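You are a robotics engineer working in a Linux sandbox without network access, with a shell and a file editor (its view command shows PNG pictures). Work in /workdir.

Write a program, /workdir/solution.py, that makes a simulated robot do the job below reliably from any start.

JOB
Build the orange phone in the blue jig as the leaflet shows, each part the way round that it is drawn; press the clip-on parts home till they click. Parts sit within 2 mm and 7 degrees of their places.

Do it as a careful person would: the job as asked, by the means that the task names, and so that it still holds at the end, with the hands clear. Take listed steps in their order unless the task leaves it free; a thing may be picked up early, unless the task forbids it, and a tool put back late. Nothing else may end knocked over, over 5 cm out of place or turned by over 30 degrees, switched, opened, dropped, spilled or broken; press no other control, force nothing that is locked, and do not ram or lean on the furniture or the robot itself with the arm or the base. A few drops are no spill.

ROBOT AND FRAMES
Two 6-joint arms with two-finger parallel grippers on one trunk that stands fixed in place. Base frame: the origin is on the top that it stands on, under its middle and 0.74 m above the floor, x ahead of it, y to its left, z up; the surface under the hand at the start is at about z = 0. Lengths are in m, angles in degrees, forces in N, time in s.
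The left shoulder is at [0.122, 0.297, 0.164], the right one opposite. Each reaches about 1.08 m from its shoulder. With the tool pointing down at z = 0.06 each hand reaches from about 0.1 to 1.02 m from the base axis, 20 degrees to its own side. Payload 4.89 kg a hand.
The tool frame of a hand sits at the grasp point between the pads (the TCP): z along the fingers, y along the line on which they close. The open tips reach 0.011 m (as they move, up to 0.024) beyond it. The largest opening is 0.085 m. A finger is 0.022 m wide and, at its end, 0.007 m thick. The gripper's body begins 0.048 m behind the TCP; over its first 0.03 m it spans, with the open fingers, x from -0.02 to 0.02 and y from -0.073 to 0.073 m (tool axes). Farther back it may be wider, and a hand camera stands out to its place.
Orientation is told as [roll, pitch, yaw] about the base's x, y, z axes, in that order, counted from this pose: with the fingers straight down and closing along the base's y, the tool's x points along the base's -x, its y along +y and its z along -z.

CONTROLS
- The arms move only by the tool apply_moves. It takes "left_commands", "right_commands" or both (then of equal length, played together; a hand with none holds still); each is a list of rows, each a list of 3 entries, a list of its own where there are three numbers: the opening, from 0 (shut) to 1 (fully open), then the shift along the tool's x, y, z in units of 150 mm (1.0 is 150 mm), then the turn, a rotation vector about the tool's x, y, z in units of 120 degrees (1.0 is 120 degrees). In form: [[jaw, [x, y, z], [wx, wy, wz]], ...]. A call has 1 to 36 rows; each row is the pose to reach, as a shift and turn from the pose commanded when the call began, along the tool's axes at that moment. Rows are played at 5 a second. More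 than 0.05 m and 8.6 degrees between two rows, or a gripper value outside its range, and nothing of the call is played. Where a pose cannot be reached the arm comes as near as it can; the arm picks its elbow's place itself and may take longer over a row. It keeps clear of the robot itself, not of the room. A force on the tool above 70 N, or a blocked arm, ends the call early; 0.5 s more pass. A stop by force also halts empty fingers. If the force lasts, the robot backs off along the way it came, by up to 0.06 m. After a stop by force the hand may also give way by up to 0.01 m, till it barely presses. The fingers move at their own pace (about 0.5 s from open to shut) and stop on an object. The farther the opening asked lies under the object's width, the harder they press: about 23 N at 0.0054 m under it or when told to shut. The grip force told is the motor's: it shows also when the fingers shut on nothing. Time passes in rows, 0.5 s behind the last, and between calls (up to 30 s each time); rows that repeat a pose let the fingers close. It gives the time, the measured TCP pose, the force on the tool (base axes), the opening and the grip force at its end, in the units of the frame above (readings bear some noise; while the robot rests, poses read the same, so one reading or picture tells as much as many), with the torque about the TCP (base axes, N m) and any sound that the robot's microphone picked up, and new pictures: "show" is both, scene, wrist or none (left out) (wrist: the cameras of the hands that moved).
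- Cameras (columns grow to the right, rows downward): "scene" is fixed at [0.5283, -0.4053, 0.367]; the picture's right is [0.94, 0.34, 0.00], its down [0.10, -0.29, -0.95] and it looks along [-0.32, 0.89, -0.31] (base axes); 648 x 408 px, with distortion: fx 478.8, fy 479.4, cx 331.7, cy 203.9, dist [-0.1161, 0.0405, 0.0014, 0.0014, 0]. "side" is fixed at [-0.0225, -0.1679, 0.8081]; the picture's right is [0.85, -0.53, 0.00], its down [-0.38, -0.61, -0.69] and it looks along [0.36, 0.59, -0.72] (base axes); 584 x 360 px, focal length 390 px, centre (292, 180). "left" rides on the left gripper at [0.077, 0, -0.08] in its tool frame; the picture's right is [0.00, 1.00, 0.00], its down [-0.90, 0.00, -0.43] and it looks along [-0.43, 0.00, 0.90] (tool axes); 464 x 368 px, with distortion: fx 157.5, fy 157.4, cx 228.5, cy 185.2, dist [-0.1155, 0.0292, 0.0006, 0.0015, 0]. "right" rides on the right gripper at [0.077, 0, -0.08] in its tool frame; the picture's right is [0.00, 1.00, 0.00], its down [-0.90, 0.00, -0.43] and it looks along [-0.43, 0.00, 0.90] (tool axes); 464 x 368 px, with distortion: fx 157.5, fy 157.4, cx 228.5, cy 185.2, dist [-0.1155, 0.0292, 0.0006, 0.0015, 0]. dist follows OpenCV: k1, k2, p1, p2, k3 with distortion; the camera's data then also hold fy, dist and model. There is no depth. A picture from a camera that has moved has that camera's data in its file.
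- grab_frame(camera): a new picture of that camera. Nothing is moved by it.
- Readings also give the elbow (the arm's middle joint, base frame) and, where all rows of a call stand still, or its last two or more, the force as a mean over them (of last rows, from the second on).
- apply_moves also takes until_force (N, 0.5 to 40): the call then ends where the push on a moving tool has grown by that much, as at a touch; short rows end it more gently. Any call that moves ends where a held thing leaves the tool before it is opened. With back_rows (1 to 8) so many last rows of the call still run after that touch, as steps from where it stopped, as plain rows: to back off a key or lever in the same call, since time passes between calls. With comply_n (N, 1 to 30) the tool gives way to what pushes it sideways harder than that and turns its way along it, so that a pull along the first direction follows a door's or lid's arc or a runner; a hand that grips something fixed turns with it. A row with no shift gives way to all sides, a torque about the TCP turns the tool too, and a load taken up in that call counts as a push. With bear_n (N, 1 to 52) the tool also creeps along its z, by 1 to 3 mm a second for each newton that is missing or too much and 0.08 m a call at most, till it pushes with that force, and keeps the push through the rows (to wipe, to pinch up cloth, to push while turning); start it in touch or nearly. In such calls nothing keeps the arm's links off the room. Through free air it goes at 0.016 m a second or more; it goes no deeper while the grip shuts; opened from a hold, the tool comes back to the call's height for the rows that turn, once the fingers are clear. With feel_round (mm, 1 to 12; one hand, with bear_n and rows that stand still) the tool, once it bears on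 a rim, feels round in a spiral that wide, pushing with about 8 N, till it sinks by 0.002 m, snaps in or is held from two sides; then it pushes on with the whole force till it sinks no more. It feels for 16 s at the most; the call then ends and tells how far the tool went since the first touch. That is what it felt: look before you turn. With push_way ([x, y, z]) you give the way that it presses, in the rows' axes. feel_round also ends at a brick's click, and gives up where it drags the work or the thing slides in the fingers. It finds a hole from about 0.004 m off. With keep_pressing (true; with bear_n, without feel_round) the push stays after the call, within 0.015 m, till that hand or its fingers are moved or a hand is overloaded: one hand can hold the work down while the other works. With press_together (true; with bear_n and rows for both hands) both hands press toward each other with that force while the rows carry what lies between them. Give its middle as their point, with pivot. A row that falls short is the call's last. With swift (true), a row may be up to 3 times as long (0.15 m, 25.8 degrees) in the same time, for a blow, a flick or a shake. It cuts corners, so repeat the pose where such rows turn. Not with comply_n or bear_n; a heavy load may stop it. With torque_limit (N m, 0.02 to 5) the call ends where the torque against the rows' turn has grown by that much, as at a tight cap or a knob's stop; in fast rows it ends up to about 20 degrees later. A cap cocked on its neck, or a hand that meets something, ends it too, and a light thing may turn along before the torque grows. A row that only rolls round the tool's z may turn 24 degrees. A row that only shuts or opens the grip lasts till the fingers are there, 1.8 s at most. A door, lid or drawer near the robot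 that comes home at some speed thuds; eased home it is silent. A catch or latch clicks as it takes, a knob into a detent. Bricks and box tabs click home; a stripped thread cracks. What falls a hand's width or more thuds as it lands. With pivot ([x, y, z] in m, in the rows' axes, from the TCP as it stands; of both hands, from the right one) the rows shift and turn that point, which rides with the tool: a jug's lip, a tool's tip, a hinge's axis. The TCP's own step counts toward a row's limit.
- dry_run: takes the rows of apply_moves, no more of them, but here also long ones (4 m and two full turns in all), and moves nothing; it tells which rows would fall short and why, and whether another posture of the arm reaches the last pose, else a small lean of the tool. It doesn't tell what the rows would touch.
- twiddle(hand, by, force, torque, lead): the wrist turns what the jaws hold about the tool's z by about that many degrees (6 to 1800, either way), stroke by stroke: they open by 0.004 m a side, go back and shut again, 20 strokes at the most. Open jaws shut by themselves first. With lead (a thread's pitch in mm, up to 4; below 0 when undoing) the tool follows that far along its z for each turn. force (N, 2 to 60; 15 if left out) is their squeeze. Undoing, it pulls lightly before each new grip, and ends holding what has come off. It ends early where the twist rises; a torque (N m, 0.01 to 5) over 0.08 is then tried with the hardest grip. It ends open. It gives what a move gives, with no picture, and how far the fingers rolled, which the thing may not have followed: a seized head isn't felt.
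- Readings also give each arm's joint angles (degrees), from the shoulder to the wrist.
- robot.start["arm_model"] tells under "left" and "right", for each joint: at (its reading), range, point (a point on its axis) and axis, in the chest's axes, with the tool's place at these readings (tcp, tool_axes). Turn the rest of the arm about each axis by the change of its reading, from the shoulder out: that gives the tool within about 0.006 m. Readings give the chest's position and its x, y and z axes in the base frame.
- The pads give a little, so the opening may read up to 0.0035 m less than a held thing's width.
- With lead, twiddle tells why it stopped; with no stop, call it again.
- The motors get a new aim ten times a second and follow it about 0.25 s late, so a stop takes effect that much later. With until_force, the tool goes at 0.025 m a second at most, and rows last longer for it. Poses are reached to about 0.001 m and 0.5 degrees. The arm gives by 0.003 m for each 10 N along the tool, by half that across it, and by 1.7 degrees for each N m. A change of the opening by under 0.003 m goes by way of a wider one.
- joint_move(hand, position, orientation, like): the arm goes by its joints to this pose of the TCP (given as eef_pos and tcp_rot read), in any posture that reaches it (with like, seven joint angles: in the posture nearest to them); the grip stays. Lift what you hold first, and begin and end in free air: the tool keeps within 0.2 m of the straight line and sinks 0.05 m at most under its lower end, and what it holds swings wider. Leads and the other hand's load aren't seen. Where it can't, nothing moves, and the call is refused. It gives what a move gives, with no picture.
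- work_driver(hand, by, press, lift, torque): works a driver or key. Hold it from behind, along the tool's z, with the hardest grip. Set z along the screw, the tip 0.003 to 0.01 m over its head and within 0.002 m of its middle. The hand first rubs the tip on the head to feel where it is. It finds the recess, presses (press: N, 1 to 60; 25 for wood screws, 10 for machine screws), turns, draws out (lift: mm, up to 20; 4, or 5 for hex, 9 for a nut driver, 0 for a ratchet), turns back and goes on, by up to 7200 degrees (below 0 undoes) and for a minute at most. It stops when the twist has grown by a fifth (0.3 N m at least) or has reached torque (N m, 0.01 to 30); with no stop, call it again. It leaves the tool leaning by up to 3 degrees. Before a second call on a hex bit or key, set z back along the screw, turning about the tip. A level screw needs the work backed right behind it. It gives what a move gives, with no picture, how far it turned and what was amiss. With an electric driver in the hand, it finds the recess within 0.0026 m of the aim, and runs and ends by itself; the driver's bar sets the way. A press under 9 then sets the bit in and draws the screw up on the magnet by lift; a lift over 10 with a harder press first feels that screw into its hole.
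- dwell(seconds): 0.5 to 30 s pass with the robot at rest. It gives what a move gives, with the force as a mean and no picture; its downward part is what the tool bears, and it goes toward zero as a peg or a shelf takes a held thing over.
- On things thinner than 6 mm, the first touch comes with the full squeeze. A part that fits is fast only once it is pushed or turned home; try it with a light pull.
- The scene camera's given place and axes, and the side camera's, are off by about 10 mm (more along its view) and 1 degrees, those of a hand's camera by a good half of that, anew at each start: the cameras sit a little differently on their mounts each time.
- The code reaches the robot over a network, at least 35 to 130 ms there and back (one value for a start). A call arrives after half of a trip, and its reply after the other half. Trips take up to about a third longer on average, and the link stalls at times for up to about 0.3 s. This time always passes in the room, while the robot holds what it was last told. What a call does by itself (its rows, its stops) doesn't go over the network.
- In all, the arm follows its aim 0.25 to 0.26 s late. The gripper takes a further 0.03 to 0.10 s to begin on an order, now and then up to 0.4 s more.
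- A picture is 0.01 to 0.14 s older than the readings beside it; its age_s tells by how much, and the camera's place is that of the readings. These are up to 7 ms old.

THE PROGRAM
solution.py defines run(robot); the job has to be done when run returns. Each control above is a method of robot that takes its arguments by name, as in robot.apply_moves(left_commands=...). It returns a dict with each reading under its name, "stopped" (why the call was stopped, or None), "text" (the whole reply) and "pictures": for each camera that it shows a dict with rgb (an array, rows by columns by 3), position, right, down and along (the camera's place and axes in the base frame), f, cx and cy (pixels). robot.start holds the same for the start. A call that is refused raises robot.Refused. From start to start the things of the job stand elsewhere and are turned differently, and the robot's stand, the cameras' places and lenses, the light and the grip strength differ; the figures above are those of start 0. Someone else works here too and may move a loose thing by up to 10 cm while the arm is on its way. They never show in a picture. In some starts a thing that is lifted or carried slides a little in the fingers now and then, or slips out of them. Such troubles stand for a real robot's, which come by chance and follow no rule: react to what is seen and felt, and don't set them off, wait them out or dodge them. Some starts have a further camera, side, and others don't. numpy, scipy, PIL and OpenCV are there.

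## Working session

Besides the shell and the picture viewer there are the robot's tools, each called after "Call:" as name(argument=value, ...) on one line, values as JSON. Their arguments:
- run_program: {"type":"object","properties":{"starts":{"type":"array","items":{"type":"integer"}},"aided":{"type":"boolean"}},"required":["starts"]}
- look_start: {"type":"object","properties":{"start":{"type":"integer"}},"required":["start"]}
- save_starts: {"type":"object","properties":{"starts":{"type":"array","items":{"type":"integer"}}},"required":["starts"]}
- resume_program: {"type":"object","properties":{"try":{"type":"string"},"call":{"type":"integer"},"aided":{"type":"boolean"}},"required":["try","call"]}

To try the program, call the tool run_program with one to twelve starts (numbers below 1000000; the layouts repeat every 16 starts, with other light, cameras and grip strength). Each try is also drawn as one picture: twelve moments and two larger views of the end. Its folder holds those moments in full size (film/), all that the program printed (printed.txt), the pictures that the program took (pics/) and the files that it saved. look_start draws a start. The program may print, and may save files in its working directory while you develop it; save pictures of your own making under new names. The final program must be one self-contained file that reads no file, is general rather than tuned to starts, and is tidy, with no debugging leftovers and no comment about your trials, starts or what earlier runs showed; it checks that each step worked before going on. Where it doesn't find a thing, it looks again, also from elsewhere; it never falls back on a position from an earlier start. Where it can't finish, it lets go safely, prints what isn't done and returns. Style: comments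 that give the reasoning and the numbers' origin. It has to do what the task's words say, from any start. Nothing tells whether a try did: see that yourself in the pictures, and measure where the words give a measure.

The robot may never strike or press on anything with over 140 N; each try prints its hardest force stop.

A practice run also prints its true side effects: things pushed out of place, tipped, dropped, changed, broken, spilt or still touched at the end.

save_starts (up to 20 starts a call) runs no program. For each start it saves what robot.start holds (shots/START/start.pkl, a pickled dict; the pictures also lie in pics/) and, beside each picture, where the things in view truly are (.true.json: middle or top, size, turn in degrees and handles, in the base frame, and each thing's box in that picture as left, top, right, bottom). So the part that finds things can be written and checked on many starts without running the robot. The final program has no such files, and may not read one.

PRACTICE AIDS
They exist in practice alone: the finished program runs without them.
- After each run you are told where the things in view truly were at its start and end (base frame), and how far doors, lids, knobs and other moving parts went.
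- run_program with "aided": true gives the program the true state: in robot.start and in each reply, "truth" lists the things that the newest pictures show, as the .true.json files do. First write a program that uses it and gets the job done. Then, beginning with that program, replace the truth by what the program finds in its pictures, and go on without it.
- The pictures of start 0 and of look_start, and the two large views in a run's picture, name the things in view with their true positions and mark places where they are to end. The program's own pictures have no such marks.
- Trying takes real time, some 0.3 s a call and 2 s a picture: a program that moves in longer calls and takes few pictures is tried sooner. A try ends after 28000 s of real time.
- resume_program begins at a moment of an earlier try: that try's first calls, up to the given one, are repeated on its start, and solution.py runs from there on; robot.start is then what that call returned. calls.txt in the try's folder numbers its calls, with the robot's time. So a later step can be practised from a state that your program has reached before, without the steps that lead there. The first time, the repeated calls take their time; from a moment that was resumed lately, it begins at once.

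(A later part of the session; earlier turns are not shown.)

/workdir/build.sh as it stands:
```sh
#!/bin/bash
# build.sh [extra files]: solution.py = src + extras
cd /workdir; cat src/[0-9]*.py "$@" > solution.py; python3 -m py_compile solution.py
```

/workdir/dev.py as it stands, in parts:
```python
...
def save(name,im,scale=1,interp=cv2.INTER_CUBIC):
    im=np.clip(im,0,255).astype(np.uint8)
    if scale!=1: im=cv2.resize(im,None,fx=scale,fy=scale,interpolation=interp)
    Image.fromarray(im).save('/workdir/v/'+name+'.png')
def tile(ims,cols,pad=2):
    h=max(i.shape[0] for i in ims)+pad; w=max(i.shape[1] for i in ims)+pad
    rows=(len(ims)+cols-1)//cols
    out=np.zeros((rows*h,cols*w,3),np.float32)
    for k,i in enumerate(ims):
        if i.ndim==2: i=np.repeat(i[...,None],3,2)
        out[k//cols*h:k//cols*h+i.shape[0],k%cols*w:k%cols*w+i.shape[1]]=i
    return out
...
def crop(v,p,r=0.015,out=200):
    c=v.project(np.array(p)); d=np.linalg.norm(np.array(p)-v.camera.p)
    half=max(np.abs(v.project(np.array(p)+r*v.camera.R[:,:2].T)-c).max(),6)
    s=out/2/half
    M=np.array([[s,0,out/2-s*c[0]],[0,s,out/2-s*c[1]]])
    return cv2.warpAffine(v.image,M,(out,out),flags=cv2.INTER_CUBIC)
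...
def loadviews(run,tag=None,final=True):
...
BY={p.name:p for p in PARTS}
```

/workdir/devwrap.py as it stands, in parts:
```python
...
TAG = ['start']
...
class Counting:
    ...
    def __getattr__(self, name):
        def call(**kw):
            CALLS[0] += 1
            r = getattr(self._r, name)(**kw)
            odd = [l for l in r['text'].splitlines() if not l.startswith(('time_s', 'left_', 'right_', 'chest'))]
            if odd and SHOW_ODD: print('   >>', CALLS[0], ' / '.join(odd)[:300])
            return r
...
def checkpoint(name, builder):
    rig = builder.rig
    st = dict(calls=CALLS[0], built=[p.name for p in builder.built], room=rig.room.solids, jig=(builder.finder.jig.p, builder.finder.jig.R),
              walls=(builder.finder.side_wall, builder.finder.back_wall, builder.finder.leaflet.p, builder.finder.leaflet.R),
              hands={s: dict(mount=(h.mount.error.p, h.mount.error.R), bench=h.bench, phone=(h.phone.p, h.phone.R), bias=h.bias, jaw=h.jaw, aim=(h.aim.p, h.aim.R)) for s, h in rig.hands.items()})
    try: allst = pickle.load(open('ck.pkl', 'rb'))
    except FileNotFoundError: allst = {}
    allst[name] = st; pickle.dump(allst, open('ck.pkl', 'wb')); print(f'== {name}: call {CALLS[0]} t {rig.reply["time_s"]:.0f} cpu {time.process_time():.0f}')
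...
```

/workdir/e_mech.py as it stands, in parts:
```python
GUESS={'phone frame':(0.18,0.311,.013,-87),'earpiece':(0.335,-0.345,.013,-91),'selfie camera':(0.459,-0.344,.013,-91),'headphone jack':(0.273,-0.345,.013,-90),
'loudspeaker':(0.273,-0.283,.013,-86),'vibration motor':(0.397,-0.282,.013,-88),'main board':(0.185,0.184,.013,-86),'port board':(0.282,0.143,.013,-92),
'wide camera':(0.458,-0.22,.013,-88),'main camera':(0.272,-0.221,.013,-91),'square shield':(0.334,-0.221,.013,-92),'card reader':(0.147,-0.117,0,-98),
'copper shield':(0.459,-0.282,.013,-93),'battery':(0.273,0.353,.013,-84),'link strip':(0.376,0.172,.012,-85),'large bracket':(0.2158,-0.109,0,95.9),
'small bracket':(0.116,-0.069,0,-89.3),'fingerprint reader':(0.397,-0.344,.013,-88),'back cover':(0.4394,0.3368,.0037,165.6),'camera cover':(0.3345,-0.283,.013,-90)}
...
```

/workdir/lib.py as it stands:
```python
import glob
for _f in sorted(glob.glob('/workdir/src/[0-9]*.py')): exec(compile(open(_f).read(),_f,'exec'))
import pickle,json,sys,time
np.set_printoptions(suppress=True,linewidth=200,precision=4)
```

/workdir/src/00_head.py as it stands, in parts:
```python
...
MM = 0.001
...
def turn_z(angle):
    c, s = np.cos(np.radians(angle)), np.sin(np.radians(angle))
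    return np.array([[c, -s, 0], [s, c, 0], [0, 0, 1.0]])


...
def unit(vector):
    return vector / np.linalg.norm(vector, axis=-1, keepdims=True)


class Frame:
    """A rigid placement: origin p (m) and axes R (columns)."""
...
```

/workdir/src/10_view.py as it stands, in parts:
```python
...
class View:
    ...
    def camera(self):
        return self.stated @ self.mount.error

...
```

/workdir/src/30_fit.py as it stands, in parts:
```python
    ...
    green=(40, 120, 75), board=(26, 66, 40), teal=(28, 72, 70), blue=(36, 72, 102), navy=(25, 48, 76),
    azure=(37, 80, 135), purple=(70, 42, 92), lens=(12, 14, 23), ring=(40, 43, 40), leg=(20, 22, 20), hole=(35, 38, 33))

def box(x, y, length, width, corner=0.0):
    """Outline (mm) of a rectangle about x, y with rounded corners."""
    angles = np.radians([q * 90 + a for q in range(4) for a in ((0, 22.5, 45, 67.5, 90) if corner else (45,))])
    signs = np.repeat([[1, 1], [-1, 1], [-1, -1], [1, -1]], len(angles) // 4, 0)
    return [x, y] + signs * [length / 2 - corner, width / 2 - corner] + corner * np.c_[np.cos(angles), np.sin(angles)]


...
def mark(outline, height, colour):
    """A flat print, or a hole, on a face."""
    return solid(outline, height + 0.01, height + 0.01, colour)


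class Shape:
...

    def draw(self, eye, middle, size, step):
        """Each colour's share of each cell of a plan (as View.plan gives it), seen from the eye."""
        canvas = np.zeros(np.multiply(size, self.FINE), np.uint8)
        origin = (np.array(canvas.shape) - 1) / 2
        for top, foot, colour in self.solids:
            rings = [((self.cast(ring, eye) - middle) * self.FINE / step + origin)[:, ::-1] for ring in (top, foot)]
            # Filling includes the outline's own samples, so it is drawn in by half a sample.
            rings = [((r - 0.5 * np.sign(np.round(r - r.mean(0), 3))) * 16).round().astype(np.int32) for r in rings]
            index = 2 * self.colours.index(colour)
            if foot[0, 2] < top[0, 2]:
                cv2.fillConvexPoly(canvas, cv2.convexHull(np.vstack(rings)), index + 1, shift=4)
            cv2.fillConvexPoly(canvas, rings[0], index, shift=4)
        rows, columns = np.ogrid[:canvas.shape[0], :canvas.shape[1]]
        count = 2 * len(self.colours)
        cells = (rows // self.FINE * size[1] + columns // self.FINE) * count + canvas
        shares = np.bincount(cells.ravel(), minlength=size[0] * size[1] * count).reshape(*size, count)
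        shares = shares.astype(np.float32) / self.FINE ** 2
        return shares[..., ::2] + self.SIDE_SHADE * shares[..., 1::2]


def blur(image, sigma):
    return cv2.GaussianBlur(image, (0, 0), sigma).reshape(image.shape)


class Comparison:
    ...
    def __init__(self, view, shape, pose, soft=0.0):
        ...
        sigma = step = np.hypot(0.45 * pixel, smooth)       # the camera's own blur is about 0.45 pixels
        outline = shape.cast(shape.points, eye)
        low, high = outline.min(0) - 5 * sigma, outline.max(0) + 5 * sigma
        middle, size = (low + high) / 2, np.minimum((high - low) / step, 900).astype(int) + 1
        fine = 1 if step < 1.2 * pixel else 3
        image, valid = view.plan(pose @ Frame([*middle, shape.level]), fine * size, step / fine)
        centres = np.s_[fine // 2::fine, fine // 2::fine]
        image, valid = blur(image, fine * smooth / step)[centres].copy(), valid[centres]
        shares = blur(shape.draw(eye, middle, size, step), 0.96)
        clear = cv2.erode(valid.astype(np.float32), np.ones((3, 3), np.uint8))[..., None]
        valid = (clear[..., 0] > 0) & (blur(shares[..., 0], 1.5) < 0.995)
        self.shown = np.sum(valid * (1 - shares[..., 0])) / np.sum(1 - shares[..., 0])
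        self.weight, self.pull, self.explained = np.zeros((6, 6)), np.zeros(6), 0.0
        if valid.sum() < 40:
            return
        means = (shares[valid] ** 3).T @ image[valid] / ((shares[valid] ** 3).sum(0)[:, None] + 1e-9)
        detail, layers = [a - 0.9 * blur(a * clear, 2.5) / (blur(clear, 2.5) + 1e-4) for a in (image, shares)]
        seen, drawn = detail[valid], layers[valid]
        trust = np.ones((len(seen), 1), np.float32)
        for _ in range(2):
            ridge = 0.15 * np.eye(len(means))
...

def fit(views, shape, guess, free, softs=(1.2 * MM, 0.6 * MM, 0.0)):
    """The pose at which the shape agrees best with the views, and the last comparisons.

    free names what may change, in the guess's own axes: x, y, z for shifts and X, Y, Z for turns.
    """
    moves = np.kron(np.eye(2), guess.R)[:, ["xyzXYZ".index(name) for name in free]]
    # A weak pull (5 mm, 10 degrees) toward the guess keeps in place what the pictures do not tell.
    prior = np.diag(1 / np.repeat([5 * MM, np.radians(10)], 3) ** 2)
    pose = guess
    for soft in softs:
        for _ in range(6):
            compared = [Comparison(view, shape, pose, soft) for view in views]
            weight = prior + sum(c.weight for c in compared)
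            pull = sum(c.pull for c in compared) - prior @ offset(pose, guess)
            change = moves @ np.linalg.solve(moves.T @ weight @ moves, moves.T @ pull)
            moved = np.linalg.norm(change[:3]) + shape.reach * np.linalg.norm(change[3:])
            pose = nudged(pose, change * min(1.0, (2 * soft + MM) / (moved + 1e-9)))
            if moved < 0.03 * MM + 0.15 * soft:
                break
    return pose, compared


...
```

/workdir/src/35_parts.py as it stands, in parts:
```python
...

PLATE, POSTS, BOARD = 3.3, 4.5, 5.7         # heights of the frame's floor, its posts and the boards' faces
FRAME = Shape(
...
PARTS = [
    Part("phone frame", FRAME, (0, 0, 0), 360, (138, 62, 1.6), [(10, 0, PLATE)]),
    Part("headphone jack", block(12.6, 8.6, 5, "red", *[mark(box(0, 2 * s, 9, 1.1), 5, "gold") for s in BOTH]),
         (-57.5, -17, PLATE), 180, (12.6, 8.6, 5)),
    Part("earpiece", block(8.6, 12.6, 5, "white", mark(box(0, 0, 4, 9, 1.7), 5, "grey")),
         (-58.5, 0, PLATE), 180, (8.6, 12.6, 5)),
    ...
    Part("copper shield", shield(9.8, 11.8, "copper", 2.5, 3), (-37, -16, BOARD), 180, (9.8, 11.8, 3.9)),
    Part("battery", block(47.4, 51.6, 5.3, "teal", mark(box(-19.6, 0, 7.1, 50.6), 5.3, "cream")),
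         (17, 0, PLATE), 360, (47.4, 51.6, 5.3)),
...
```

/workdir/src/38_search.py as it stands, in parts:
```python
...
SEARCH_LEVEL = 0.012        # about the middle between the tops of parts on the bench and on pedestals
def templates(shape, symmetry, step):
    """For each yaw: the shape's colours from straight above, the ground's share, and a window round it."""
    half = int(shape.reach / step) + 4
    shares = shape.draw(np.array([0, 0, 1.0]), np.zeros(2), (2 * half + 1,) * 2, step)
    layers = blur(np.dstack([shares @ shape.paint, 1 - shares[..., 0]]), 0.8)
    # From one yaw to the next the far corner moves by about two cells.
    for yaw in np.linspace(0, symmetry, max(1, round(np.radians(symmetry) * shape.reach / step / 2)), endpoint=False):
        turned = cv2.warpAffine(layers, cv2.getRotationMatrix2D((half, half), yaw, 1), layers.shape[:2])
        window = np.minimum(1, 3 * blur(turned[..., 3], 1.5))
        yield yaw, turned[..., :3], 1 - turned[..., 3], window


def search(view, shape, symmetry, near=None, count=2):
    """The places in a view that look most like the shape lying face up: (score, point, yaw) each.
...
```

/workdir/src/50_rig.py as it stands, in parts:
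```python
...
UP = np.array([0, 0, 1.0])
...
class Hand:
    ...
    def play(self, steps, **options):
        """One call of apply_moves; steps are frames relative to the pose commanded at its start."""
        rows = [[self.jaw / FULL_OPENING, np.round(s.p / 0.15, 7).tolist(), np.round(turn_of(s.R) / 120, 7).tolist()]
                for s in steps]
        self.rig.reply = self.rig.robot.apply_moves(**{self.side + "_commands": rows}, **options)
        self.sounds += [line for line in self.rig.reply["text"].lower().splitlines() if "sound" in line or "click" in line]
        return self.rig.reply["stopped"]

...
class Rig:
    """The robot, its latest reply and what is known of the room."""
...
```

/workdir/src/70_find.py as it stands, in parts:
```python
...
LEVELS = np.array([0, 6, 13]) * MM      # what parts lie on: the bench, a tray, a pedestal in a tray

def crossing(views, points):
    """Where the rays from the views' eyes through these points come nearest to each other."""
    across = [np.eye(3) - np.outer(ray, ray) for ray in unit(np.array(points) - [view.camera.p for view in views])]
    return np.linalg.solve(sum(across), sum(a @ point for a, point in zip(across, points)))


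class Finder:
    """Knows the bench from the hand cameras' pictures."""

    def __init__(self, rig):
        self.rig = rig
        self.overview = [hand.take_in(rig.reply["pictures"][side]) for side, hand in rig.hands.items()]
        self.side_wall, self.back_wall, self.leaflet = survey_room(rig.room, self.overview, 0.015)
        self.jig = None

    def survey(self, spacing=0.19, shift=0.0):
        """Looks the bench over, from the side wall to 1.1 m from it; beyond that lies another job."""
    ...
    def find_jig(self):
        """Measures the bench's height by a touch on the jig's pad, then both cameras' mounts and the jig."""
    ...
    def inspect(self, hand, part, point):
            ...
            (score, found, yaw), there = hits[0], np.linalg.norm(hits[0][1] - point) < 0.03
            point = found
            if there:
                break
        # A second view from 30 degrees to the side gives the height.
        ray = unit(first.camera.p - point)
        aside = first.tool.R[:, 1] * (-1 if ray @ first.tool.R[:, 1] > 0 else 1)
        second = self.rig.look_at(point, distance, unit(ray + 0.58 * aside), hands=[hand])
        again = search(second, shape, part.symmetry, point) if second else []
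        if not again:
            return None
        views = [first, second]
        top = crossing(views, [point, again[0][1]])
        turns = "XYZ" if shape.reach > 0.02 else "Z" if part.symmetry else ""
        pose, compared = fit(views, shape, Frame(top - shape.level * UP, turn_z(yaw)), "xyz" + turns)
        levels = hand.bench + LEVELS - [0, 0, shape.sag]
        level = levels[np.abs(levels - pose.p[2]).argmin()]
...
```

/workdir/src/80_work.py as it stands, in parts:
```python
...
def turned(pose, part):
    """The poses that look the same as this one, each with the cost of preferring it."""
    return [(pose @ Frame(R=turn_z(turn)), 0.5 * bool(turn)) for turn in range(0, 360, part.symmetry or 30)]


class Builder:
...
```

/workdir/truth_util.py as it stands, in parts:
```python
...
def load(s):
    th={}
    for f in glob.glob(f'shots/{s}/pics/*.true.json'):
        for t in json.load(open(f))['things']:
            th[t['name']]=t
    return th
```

View /workdir/v/bat.png

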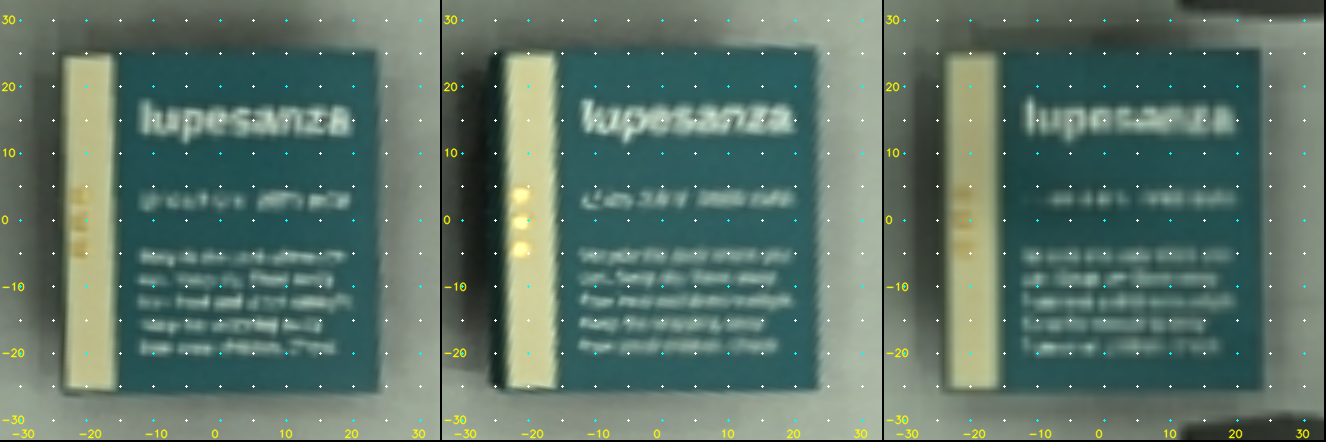

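View /workdir/v/leaf_78910.png

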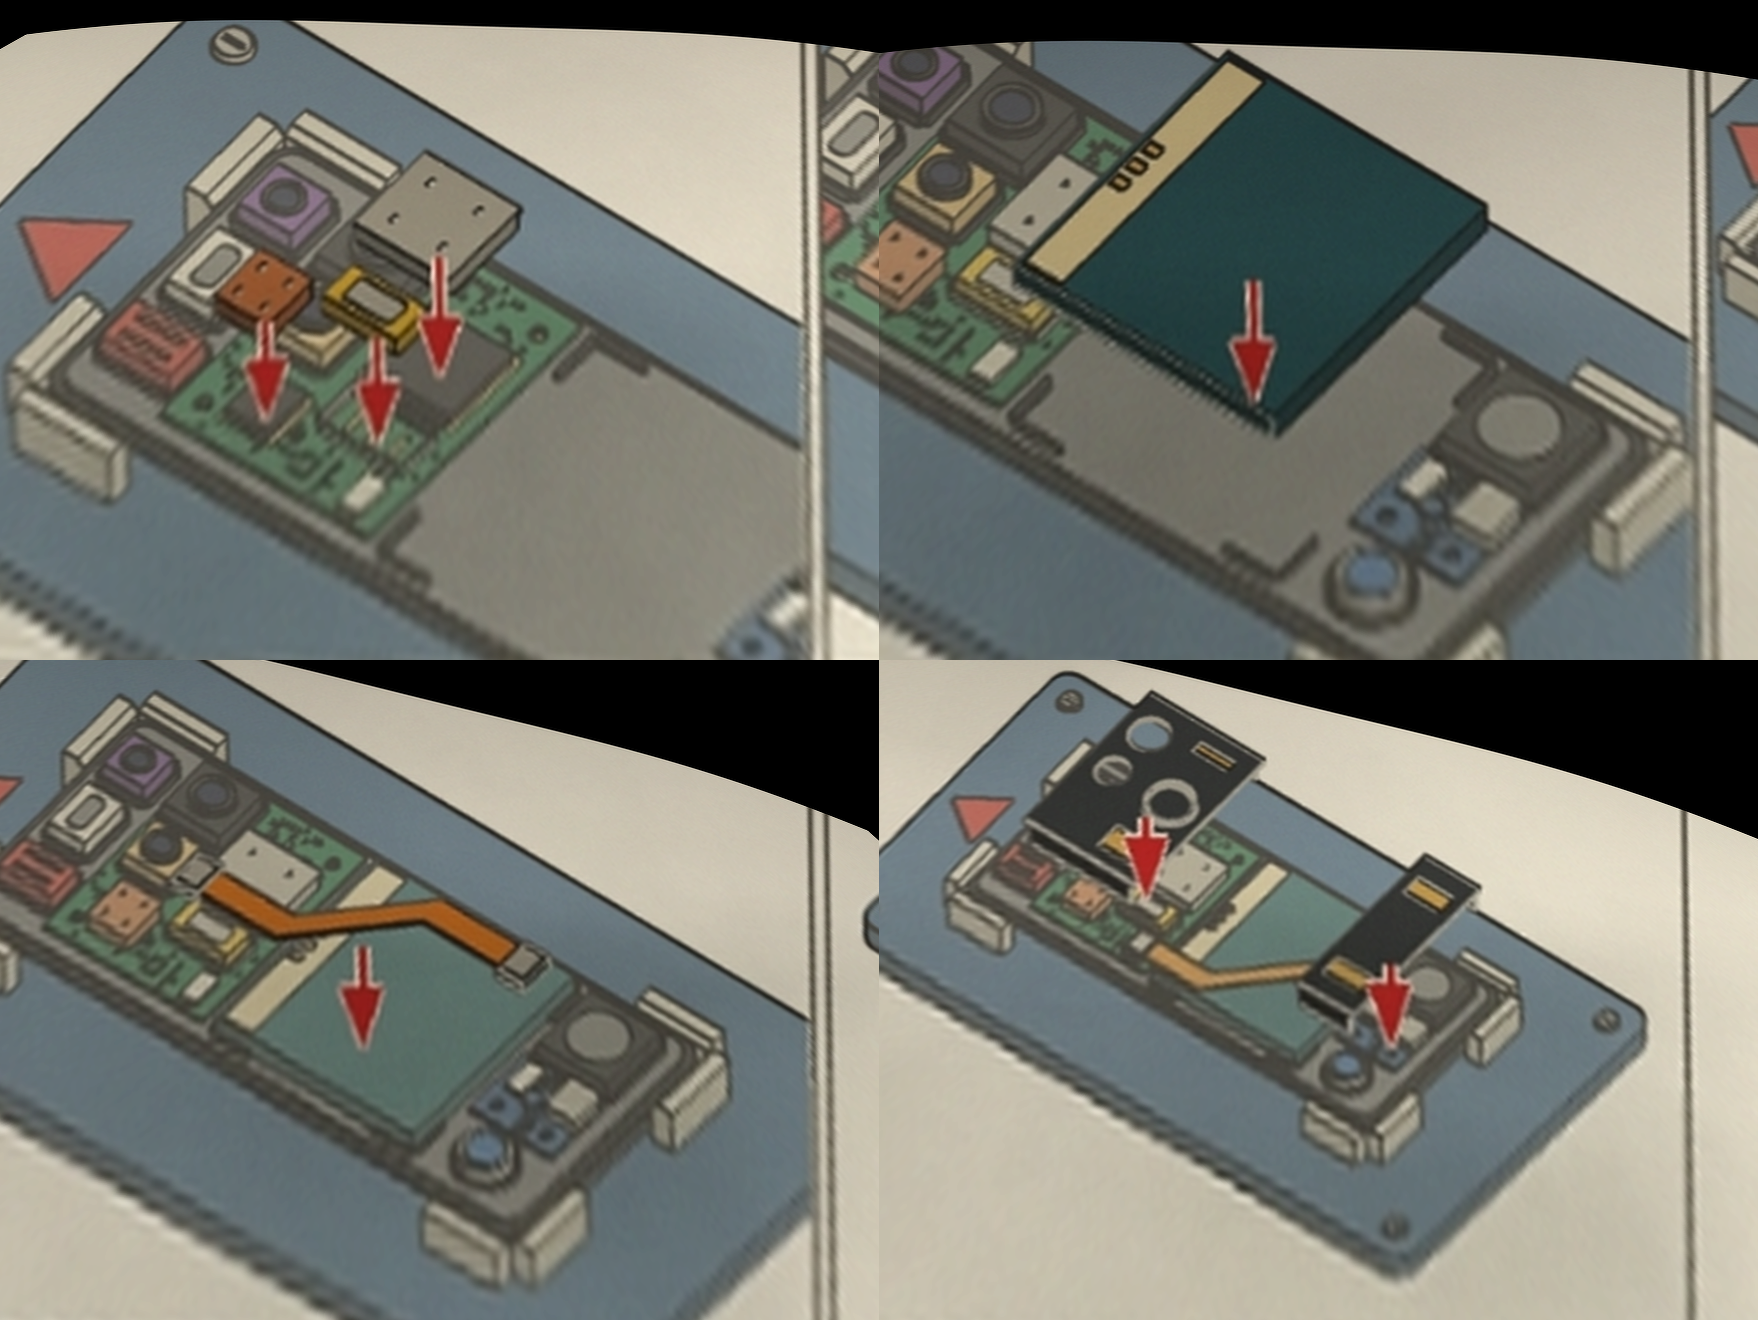

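```bash
cd /workdir; ls v | tr '\n' ' '; python3 - <<'E'
import json,glob
for f in sorted(glob.glob('shots/9/pics/*.true.json'))[:1]:
    d=json.load(open(f)); print(json.dumps(d)[:1500])
E
cat truth_util.py
```

```text
a.png all_left.png all_scene.png b.png bat.png leaf_2456.png leaf_78910.png sf1.pkl sf2.pkl step10.png step2.png step3.png step4.png step5.png step6.png step7.png step8.png step9.png t1.py {"time_s": 0.0, "things": [{"name": "phone frame", "centre": [0.18, 0.311, 0.017], "size": [0.138, 0.062, 0.008], "yaw": -87.0, "tilt": 0, "foot_top_z": [0.013, 0.021]}, {"name": "earpiece", "centre": [0.335, -0.345, 0.016], "size": [0.009, 0.013, 0.005], "yaw": -91.0, "tilt": 0, "foot_top_z": [0.013, 0.018]}, {"name": "selfie camera", "centre": [0.459, -0.344, 0.016], "size": [0.01, 0.01, 0.005], "yaw": -91.0, "tilt": 0, "foot_top_z": [0.013, 0.018], "box": [18, 122, 27, 127]}, {"name": "headphone jack", "centre": [0.273, -0.345, 0.016], "size": [0.013, 0.009, 0.005], "yaw": -90.0, "tilt": 0, "foot_top_z": [0.013, 0.018]}, {"name": "loudspeaker", "centre": [0.273, -0.283, 0.016], "size": [0.017, 0.017, 0.005], "yaw": -86.0, "tilt": 0, "foot_top_z": [0.013, 0.018], "box": [-36, -1, -16, 21]}, {"name": "vibration motor", "centre": [0.397, -0.282, 0.015], "size": [0.011, 0.011, 0.005], "yaw": -88.0, "tilt": 0, "foot_top_z": [0.013, 0.018], "box": [28, 94, 36, 100]}, {"name": "green main board", "centre": [0.185, 0.184, 0.015], "size": [0.039, 0.053, 0.003], "yaw": -86.0, "tilt": 0, "foot_top_z": [0.013, 0.016]}, {"name": "blue port board", "centre": [0.282, 0.143, 0.015], "size": [0.02, 0.018, 0.005], "yaw": -92.0, "tilt": 0, "foot_top_z": [0.013, 0.018], "box": [193, 29, 204, 40]}, {"name": "teal battery", "centre": [0.273, 0.353, 0.016], "size": [0.048, 0.052, 0.005],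 "yaw": -84.0, "tilt": 0, "foot_top_z": [0.013, 0.018], "box": [285, 13, 313, 48]}, {"name": "fingerprint read
import json,glob
def load(s):
    th={}
    for f in glob.glob(f'shots/{s}/pics/*.true.json'):
        for t in json.load(open(f))['things']:
            th[t['name']]=t
    return th
```

```bash
cd /workdir
python3 - <<'E'
import re
p='src/30_fit.py'; s=open(p).read()
s=s.replace("hole=(35, 38, 33))","hole=(35, 38, 33),\n    text=(50, 92, 86))")
s=s.replace("""        shares = blur(shape.draw(eye, middle, size, step), 0.96)
        clear = cv2.erode(valid.astype(np.float32), np.ones((3, 3), np.uint8))[..., None]
""","""        shares = blur(shape.draw(eye, middle, size, step), 0.96)
        clear = cv2.erode(valid.astype(np.float32), np.ones((3, 3), np.uint8))[..., None]
        self.shown = np.sum(clear[..., 0] * (1 - shares[..., 0])) / np.sum(1 - shares[..., 0])
        clear[shape.lettered(shares) > 0.25] = 0
""")
s=s.replace("""        self.shown = np.sum(valid * (1 - shares[..., 0])) / np.sum(1 - shares[..., 0])
""","")
s=s.replace("""    def draw(self, eye""","""    def lettered(self, shares):
        \"\"\"The share of each cell that bears text, which differs from one maker to the next.\"\"\"
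        return shares @ np.array([colour == "text" for colour in self.colours], np.float32)

    def draw(self, eye""")
open(p,'w').write(s)
p='src/35_parts.py'; s=open(p).read()
s=s.replace("""mark(box(-19.6, 0, 7.1, 50.6), 5.3, "cream")),""","""mark(box(-19.6, 0, 7.1, 50.6), 5.3, "cream"),
                          mark(box(4, -1, 33.5, 41), 5.3, "text")),""")
open(p,'w').write(s)
p='src/38_search.py'; s=open(p).read()
s=s.replace("np.dstack([shares @ shape.paint, 1 - shares[..., 0]])","np.dstack([shares @ shape.paint, 1 - shares[..., 0], shape.lettered(shares)])")
s=s.replace("window = np.minimum(1, 3 * blur(turned[..., 3], 1.5))","window = np.minimum(1, 3 * blur(turned[..., 3], 1.5)) - 0.9 * turned[..., 4]")
open(p,'w').write(s)
p='src/50_rig.py'; s=open(p).read()
s=s.replace("""        self.sounds += [line for line in self.rig.reply["text"].lower().splitlines() if "sound" in line or "click" in line]""",
"""        for line in self.rig.reply["text"].splitlines():
            self.sounds += line.replace(",", " ").split()[1:] if line.startswith("heard:") else []""")
open(p,'w').write(s)
p='devwrap.py'; s=open(p).read()
s=s.replace("if not l.startswith(('time_s', 'left_', 'right_', 'chest'))]","if not l.startswith(('time_s', 'left_', 'right_', 'chest')) and 'joints allow' not in l and 'as much as was asked' not in l]")
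open(p,'w').write(s)
E
cat > v/t1.py <<'E'
import sys; sys.path.insert(0,'/workdir')
from dev import *
V=loadviews('020_start9','battery'); part=BY['battery']; shape=part.shape
pt=np.array([0.273,0.353,SEARCH_LEVEL])
h=[search(v,shape,360,pt)[0] for v in V[:2]]; print(h)
top=crossing(V[:2],[x[1] for x in h]); print(top)
for free in ('xyzZ','xyzXYZ'):
    pose,c=fit(V[:2],shape,Frame(top-shape.level*UP,turn_z(h[0][2])),free); print(pose.p,pose.yaw,pose.tilt,[x.explained for x in c])
E
python3 v/t1.py
```

```text
[(np.float32(0.62149894), array([0.273, 0.353, 0.012]), np.float64(274.2857142857143)), (np.float32(0.6692162), array([0.2756, 0.3398, 0.012 ]), np.float64(94.28571428571428))]
[0.2738 0.3527 0.0313]
[0.2739 0.3526 0.0146] -83.6954331413114 0.0 [np.float32(0.8060557), np.float32(-0.14807439)]
[0.2739 0.3536 0.0231] -84.23777733826766 21.73433368094197 [np.float32(0.55404085), np.float32(0.27447867)]
```

```bash
cd /workdir; python3 - <<'E'
p='src/70_find.py'; s=open(p).read()
a=s.index("def crossing"); b=s.index("class Finder")
s=s[:a]+'''def agreement(compared):
    return np.mean([c.explained for c in compared])


def measure(views, part, point, yaw, bench):
    """The pose of a part that the first view shows at this point (on SEARCH_LEVEL) with about this yaw,
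    and how well the views agree with it."""
    shape, eye = part.shape, views[0].camera.p
    spin = "Z" if part.symmetry else ""
    tries = []
    for foot in bench + LEVELS:
        top = eye + (point - eye) * (eye[2] - foot - shape.level) / (eye[2] - point[2])
        for flip in (0, 180) if part.symmetry == 360 else (0,):
            tries.append(fit(views, shape, Frame(top - shape.level * UP, turn_z(yaw + flip)), "xyz" + spin, (1.2 * MM,)))
    pose, _ = max(tries, key=lambda result: agreement(result[1]))
    pose, compared = fit(views, shape, pose, "xyz" + spin, (0.6 * MM, 0.0))
    if shape.reach > 0.02:
        # A long part may lie with one end on the edge of a tray or of the jig.
        leaning, also = fit(views, shape, pose, "xyzXYZ")
        if leaning.tilt > 1.5 and agreement(also) > agreement(compared) + 0.02:
            pose, compared = leaning, also
    return pose, agreement(compared)


'''+s[b:]
a=s.index("        again = search(second")
s=s[:a]+'''        if not second:
            return None
        pose, agreed = measure([first, second], part, point, yaw, hand.bench)
        print(f"  seen {score:.2f}", (pose.p / MM).round(1), f"{pose.yaw:.1f} tilt {pose.tilt:.1f} agreed {agreed:.2f}")
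        return pose
'''
open(p,'w').write(s)
E
cat > v/t1.py <<'E'
import sys; sys.path.insert(0,'/workdir')
from dev import *
exec(open('/workdir/e_mech.py').read().split('RESUME')[0])
for run in ('019_start9','020_start9'):
  for part in PARTS:
    V=[v for v in loadviews(run,part.name) if 'inspect' in v.by][-2:]
    if not V: continue
    pt=np.array([*GUESS[part.name][:2],SEARCH_LEVEL]); t=time.time()
    h=search(V[0],part.shape,part.symmetry,pt)[0]
    pose,a=measure(V,part,h[1],h[2],-0.0004)
    print(part.name,round(float(h[0]),2),(pose.p*1e3).round(1),round(pose.yaw,1),round(pose.tilt,1),round(float(a),2),GUESS[part.name],round(time.time()-t,1))
E
python3 v/t1.py
```

```text
phone frame 0.32 [179.7 311.3  12.6] -87.3 0.0 0.88 (0.18, 0.311, 0.013, -87) 1.5
headphone jack 0.55 [ 274.4 -344.5   11. ] 90.3 0.0 0.84 (0.273, -0.345, 0.013, -90) 0.1
earpiece 0.81 [ 335.3 -344.9    5.7] 89.8 0.0 0.61 (0.335, -0.345, 0.013, -91) 0.1
selfie camera 0.84 [ 459.3 -343.7   13.3] -0.2 0.0 0.71 (0.459, -0.344, 0.013, -91) 0.1
vibration motor 0.62 [ 396.7 -282.7    9.9] 0.0 0.0 0.6 (0.397, -0.282, 0.013, -88) 0.1
loudspeaker 0.74 [ 272.7 -283.7   12.9] 4.6 0.0 0.93 (0.273, -0.283, 0.013, -86) 0.1
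main board 0.61 [185.1 184.3  12.5] -86.2 0.0 0.78 (0.185, 0.184, 0.013, -86) 0.6
port board 0.79 [281.7 143.2  12.3] -91.5 0.0 0.81 (0.282, 0.143, 0.013, -92) 0.3
headphone jack 0.5 [ 273.2 -346.1   12.5] 89.8 0.0 0.89 (0.273, -0.345, 0.013, -90) 0.1
wide camera 0.78 [ 457.8 -219.6   12.1] 2.8 0.0 0.75 (0.458, -0.22, 0.013, -88) 0.1
main camera 0.63 [ 271.9 -221.4   12.5] -1.0 0.0 0.76 (0.272, -0.221, 0.013, -91) 0.1
square shield 0.73 [ 334.1 -221.    11.3] -2.3 0.0 0.71 (0.334, -0.221, 0.013, -92) 0.1
card reader 0.8 [ 147.1 -117.4   -0.6] 82.4 0.0 0.89 (0.147, -0.117, 0, -98) 0.1
copper shield 0.51 [ 458.8 -281.7   11.7] 89.4 0.0 0.43 (0.459, -0.282, 0.013, -93) 0.2
battery 0.62 [273.4 353.   12.2] -83.7 0.0 0.85 (0.273, 0.353, 0.013, -84) 0.5
link strip 0.47 [375.6 172.2  11.5] 95.0 0.0 0.58 (0.376, 0.172, 0.012, -85) 0.4
```

```bash
cd /workdir; cat > v/t1.py <<'E'
import sys; sys.path.insert(0,'/workdir')
from dev import *
exec(open('/workdir/e_mech.py').read().split('RESUME')[0])
ims=[]
for run,name in (('019_start9','earpiece'),('019_start9','vibration motor'),('020_start9','copper shield'),('020_start9','square shield')):
    part=BY[name]
    V=[v for v in loadviews(run,part.name) if 'inspect' in v.by][-2:]
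    pt=np.array([*GUESS[part.name][:2],SEARCH_LEVEL]); t=time.time()
    h=search(V[0],part.shape,part.symmetry,pt)[0]; point=h[1]; shape=part.shape; eye=V[0].camera.p
    print(name,[unit(v.camera.p-pt).round(2) for v in V])
    for foot in LEVELS:
        top = eye + (point - eye) * (eye[2] - foot - shape.level) / (eye[2] - point[2])
        pose,c=fit(V, shape, Frame(top - shape.level * UP, turn_z(h[2])), "xyzZ", (1.2 * MM,))
        print('  ',(pose.p*1e3).round(1),[round(float(x.explained),2) for x in c])
        pose,c=fit(V, shape, pose, "xyzZ", (0.6 * MM,0))
        print('      ',(pose.p*1e3).round(1),[round(float(x.explained),2) for x in c])
    ims+=[crop(v,pt+[0,0,0.005],0.018,300) for v in V]
save('a',tile(ims,4))
E
python3 v/t1.py
```

```text
earpiece [array([ 0.  , -0.01,  1.  ]), array([-0.35,  0.32,  0.88])]
   [ 335.3 -344.9    3.8] [0.7, 0.5]
       [ 335.3 -344.9    5.7] [0.91, 0.31]
   [ 335.3 -344.9    4.1] [0.7, 0.5]
       [ 335.3 -344.9    5.7] [0.91, 0.31]
   [ 335.2 -345.    12.4] [0.61, 0.48]
       [ 335.3 -345.    12.1] [0.95, 0.83]
vibration motor [array([-0.01, -0.  ,  1.  ]), array([ 0.  , -0.47,  0.88])]
   [ 396.8 -282.8   -2.1] [0.85, 0.27]
       [ 396.7 -282.7    4.9] [0.9, -0.08]
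   [ 396.8 -282.7    7.7] [0.8, 0.47]
       [ 396.7 -282.7   10. ] [0.94, 0.27]
   [ 396.7 -282.7   14.4] [0.73, 0.47]
       [ 396.7 -282.6   12.8] [0.92, 0.48]
copper shield [array([-0.01,  0.  ,  1.  ]), array([ 0.41, -0.24,  0.88])]
   [ 458.6 -281.8    8.2] [0.44, 0.37]
       [ 458.8 -281.7   11.4] [0.4, 0.46]
   [ 459.2 -281.7   11.6] [0.44, 0.48]
       [ 458.8 -281.7   11.7] [0.4, 0.46]
   [ 459.5 -281.8   12.8] [0.43, 0.48]
       [ 458.8 -281.7   11.7] [0.39, 0.46]
square shield [array([0.  , 0.01, 1.  ]), array([ 0.  , -0.47,  0.88])]
   [ 334.1 -221.1    4.4] [0.94, 0.32]
       [ 334.1 -221.    11.3] [0.88, 0.54]
   [ 334.1 -221.1    5.7] [0.94, 0.37]
       [ 334.1 -221.    11.3] [0.88, 0.54]
   [ 334.1 -221.1    7.4] [0.93, 0.42]
       [ 334.1 -220.9   11.3] [0.88, 0.54]
```

View /workdir/v/a.png

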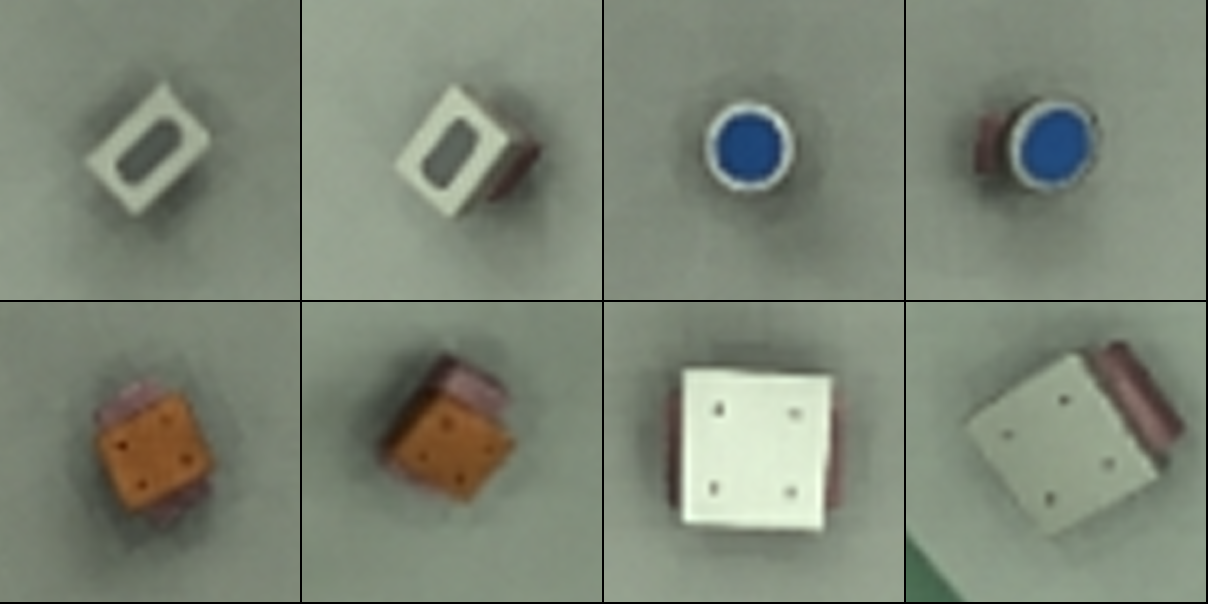

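```bash
cd /workdir; python3 - <<'E'
p='src/70_find.py'; s=open(p).read()
a=s.index("    spin = "); b=s.index("        # A long part may")
s=s[:a]+'''    free, long = "xyzZ" if part.symmetry else "xyz", shape.reach > 0.02
    tries = []
    for foot in bench + LEVELS:
        top = eye + (point - eye) * (eye[2] - foot - shape.level) / (eye[2] - point[2])
        for flip in (0, 180) if part.symmetry == 360 else (0,):
            guess = Frame(top - shape.level * UP, turn_z(yaw + flip))
            tries.append(fit(views, shape, guess, free, SOFTS if long else SOFTS[1:]))
    pose, compared = max(tries, key=lambda result: agreement(result[1]))
    if long:
'''+s[b:]
open(p,'w').write(s)
p='src/30_fit.py'; s=open(p).read()
s=s.replace("def fit(views, shape, guess, free, softs=(1.2 * MM, 0.6 * MM, 0.0)):","SOFTS = (1.2 * MM, 0.6 * MM, 0.0)     # blurred pictures pull from farther off, sharp ones tell most\n\n\ndef fit(views, shape, guess, free, softs=SOFTS):")
open(p,'w').write(s)
E
cat > v/t1.py <<'E'
import sys; sys.path.insert(0,'/workdir')
from dev import *
exec(open('/workdir/e_mech.py').read().split('RESUME')[0])
for run in ('019_start9','020_start9'):
  for part in PARTS:
    V=[v for v in loadviews(run,part.name) if 'inspect' in v.by][-2:]
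    if not V: continue
    pt=np.array([*GUESS[part.name][:2],SEARCH_LEVEL]); t=time.time()
    h=search(V[0],part.shape,part.symmetry,pt)[0]
    pose,a=measure(V,part,h[1],h[2],-0.0004)
    print(part.name,round(float(h[0]),2),(pose.p*1e3).round(1),round(pose.yaw,1),round(pose.tilt,1),round(float(a),2),GUESS[part.name],round(time.time()-t,1))
E
python3 v/t1.py
sed -i "s/^RESUME=.*/RESUME=('020_start9','copper shield')/; s/^STOP=.*/STOP=None/" e_mech.py; ./build.sh devwrap.py e_mech.py
```

```text
phone frame 0.32 [179.7 311.3  12.6] -87.3 0.0 0.88 (0.18, 0.311, 0.013, -87) 2.3
headphone jack 0.55 [ 274.4 -344.5   11. ] 90.2 0.0 0.85 (0.273, -0.345, 0.013, -90) 0.2
earpiece 0.81 [ 335.3 -345.    12.1] 89.6 0.0 0.89 (0.335, -0.345, 0.013, -91) 0.2
selfie camera 0.84 [ 459.3 -343.7   13.3] -0.2 0.0 0.71 (0.459, -0.344, 0.013, -91) 0.1
vibration motor 0.62 [ 396.7 -282.6   12.6] 0.0 0.0 0.68 (0.397, -0.282, 0.013, -88) 0.1
loudspeaker 0.74 [ 272.7 -283.7   13. ] 4.5 0.0 0.93 (0.273, -0.283, 0.013, -86) 0.2
main board 0.61 [185.1 184.3  12.5] -86.2 0.0 0.78 (0.185, 0.184, 0.013, -86) 1.0
port board 0.79 [281.7 143.1  12.3] -91.5 0.0 0.81 (0.282, 0.143, 0.013, -92) 0.5
headphone jack 0.5 [ 273.2 -346.1   12.4] 89.8 0.0 0.89 (0.273, -0.345, 0.013, -90) 0.2
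wide camera 0.78 [ 457.8 -219.6   12.1] 2.7 0.0 0.75 (0.458, -0.22, 0.013, -88) 0.1
main camera 0.63 [ 271.9 -221.4   12.5] -1.1 0.0 0.76 (0.272, -0.221, 0.013, -91) 0.1
square shield 0.73 [ 334.1 -220.9   11.3] -2.3 0.0 0.71 (0.334, -0.221, 0.013, -92) 0.2
card reader 0.8 [ 147.1 -117.4   -0.6] 82.4 0.0 0.89 (0.147, -0.117, 0, -98) 0.2
copper shield 0.51 [ 458.7 -281.7   11.3] 89.1 0.0 0.43 (0.459, -0.282, 0.013, -93) 0.2
battery 0.62 [273.4 353.   12.2] -83.7 0.0 0.85 (0.273, 0.353, 0.013, -84) 0.9
link strip 0.47 [375.6 172.2  11.5] 95.0 0.0 0.58 (0.376, 0.172, 0.012, -85) 0.6
```

Call:
resume_program(try="020_start9", call=715)

```text
start 9: the program crashed; ended at 965 s after 1 calls; force stops 2, the hardest at 70 N; side effects: none; picture: runs/021_start9/film.png
truly, at the start (base frame, m): phone frame middle [0.18, 0.311, 0.017], turned -87.0 degrees; earpiece middle [0.335, -0.345, 0.016], turned -91.0 degrees; selfie camera middle [0.459, -0.344, 0.016], turned -91.0 degrees; headphone jack middle [0.273, -0.345, 0.016], turned -90.0 degrees; loudspeaker middle [0.273, -0.283, 0.016], turned -86.0 degrees; vibration motor middle [0.397, -0.282, 0.015], turned -88.0 degrees; green main board middle [0.185, 0.184, 0.015], turned -86.0 degrees; blue port board middle [0.282, 0.143, 0.015], turned -92.0 degrees; teal battery middle [0.273, 0.353, 0.016], turned -84.0 degrees; fingerprint reader middle [0.397, -0.344, 0.015], turned -92.0 degrees; main camera middle [0.272, -0.221, 0.016], turned -91.0 degrees; wide camera middle [0.458, -0.22, 0.016], turned -88.0 degrees; square shield middle [0.334, -0.221, 0.015], turned -92.0 degrees; copper shield middle [0.459, -0.282, 0.015], turned -93.0 degrees; card reader middle [0.147, -0.117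, 0.002], turned 81.0 degrees; orange link strip middle [0.376, 0.172, 0.013], turned -85.0 degrees
truly, at the end (base frame, m): phone frame middle [0.33, -0.065, 0.02], turned -90.0 degrees; headphone jack middle [0.263, -0.181, 0.003], turned 52.0 degrees; loudspeaker middle [0.347, -0.119, 0.022], turned -90.0 degrees; vibration motor middle [0.311, -0.119, 0.022], turned -89.0 degrees; green main board middle [0.33, -0.035, 0.023], turned -90.0 degrees; blue port board middle [0.327, -0.118, 0.023], turned -90.0 degrees; teal battery middle [0.273, 0.353, 0.016], turned -84.0 degrees; fingerprint reader middle [0.397, -0.344, 0.015], turned -92.0 degrees; main camera middle [0.272, -0.221, 0.016], turned -91.0 degrees; wide camera middle [0.458, -0.22, 0.016], turned -88.0 degrees; square shield middle [0.334, -0.221, 0.015], turned -92.0 degrees; copper shield middle [0.459, -0.282, 0.015], turned -93.0 degrees; card reader middle [0.147, -0.117, 0.002], turned 81.0 degrees; orange link strip middle [0.376, 0.172, 0.013], turned -85.0 degrees; large bracket middle [0.216, -0.109, 0.005], turned 96.0 degrees; small bracket middle [0.116, -0.069, 0.005], turned 90.0 degrees
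Traceback (most recent call last):
  File "solution.py", line 1434, in run
    pose=finder.inspect(hand,part,np.array([*g[:2],SEARCH_LEVEL]))
  File "solution.py", line 1249, in inspect
    first = self.rig.look_at(point, distance, hands=[hand])
  File "solution.py", line 1045, in look_at
    hand.travel(tool)
    ~~~~~~~~~~~^^^^^^
  File "solution.py", line 985, in travel
    self.go(end.shifted((TRAVEL_HEIGHT - end.p[2]) * UP), [goal, *then])
    ~~~~~~~^^^^^^^^^^^^^^^^^^^^^^^^^^^^^^^^^^^^^^^^^^^^^^^^^^^^^^^^^^^^^
  File "solution.py", line 977, in go
    self.follow(path, speed)
    ~~~~~~~~~~~^^^^^^^^^^^^^
  File "solution.py", line 948, in follow
    stopped = self.rows(chunk)
  File "solution.py", line 905, in rows
    stopped = self.play([back @ tool for tool in tools], **options)
  File "solution.py", line 893, in play
    self.rig.reply = self.rig.robot.apply_moves(**{self.side + "_commands": rows}, **options)
                     ~~~~~~~~~~~~~~~~~~~~~~~~~~^^^^^^^^^^^^^^^^^^^^^^^^^^^^^^^^^^^^^^^^^^^^^^
  File "solution.py", line 1396, in call
    r = getattr(self._r, name)(**kw)
Refused: row 1 steps farther than a row can; nothing moved
```

```bash
cd /workdir
cat e_survey.py; df -h /workdir | tail -1; du -sh runs; grep -E "press|down|==" runs/019_start9/printed.txt | cut -c1-150
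```

```text
def run(robot):
    rig = Rig(robot); finder = Finder(rig); t0 = time.process_time()
    TAG[0] = 'survey'; finder.survey(); print('survey', len(finder.overview), rig.reply['time_s'], time.process_time() - t0)
    TAG[0] = 'jig'; finder.find_jig(); print('jig', rig.reply['time_s'], time.process_time() - t0)
    pickle.dump(dict(mounts={s: (h.mount.error.p, h.mount.error.R) for s, h in rig.hands.items()}, jig=(finder.jig.p, finder.jig.R), bench=finder.bench, room=rig.room.solids), open('state.pkl', 'wb'))
/dev/vda        252G  1.8G   80G   3% /
357M	runs
== jig: call 46 t 94 cpu 7
  down [-0.012 -0.107 -0.154] [0.37 0.12 0.06] []
  down [-0.012 -0.106 -0.254] [ 0.05 -0.09  2.34] []
  press 1N:0.27 5N:0.17 11N:0.07 18N:-0.13 28N:-0.43 7N:0.17
== phone frame: call 96 t 184 cpu 12
  down [ 0.042 -0.21  -0.103] [-0.06  0.03  0.76] []
  down [ 0.042 -0.256 -0.103] [-0.27  0.44  2.55] []
  press 0N:-2.24 6N:-2.44 11N:-2.54 19N:-2.74 29N:-2.84 7N:-2.34
== headphone jack: call 140 t 243 cpu 15
  down [-0.078  0.759  1.583] [-0.12 -0.32  1.33] []
  down [-0.078  0.759  1.583] [-0.39 -0.9   2.62] []
  press 1N:0.30 5N:0.20 11N:-0.00 18N:-0.20 28N:-0.30 6N:0.30
== earpiece: call 208 t 323 cpu 18
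  down [-0.613  0.591  1.256] [ 0.06 -0.43  1.01] []
  down [-0.413  0.591  1.056] [ 0.03 -0.79  2.57] []
  press 1N:0.55 5N:0.35 11N:0.15 19N:-0.25 28N:-0.45 7N:0.25
== selfie camera: call 264 t 393 cpu 21
  down [-0.085  0.317  1.359] [-0.07 -0.73  1.74] []
  down [-0.085  0.317  1.359] [-0.2  -0.54  2.95] []
  press 1N:1.00 6N:0.80 10N:0.60 19N:0.30 29N:0.10 7N:0.80
== vibration motor: call 307 t 447 cpu 23
  down [ 0.43  -0.074  0.476] [0.   0.36 1.01] []
  down [0.33  0.071 0.376] [-0.32 -0.12  2.56] []
  press 1N:0.53 5N:0.43 11N:0.33 19N:0.13 29N:-0.27 7N:0.43
== loudspeaker: call 351 t 502 cpu 26
  down [0.021 0.102 0.46 ] [ 0.03 -0.14  0.94] []
  down [0.021 0.102 0.26 ] [-0.45 -0.41  3.23] []
  press 1N:0.84 5N:0.84 12N:0.64 19N:0.54 29N:0.34 7N:0.84
== main board: call 404 t 571 cpu 29
  down [-0.471  0.18   0.9  ] [-0.16 -0.22  1.17] []
  down [-0.471  0.18   0.8  ] [-0.52 -0.61  3.32] []
  press 1N:0.90 5N:0.80 11N:0.60 19N:0.40 28N:0.20 7N:0.80
== port board: call 443 t 624 cpu 32
```

```bash
cd /workdir; sed -i 's/PLATE, POSTS, BOARD = 3.3, 4.5, 5.7 /PLATE, POSTS, BOARD = 3.3, 5.0, 6.2 /' src/35_parts.py
cat > e_survey.py <<'E'

def run(robot):
    rig = Rig(Counting(robot)); finder = Finder(rig); t0 = time.process_time()
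    TAG[0] = 'survey'; finder.survey(); print('survey', len(finder.overview), rig.reply['time_s'], time.process_time() - t0)
    TAG[0] = 'jig'; finder.find_jig(); print('jig', rig.reply['time_s'], time.process_time() - t0)
    checkpoint('jig', Builder(rig, finder))
E
./build.sh devwrap.py e_survey.py
```

```text
(no output)
```

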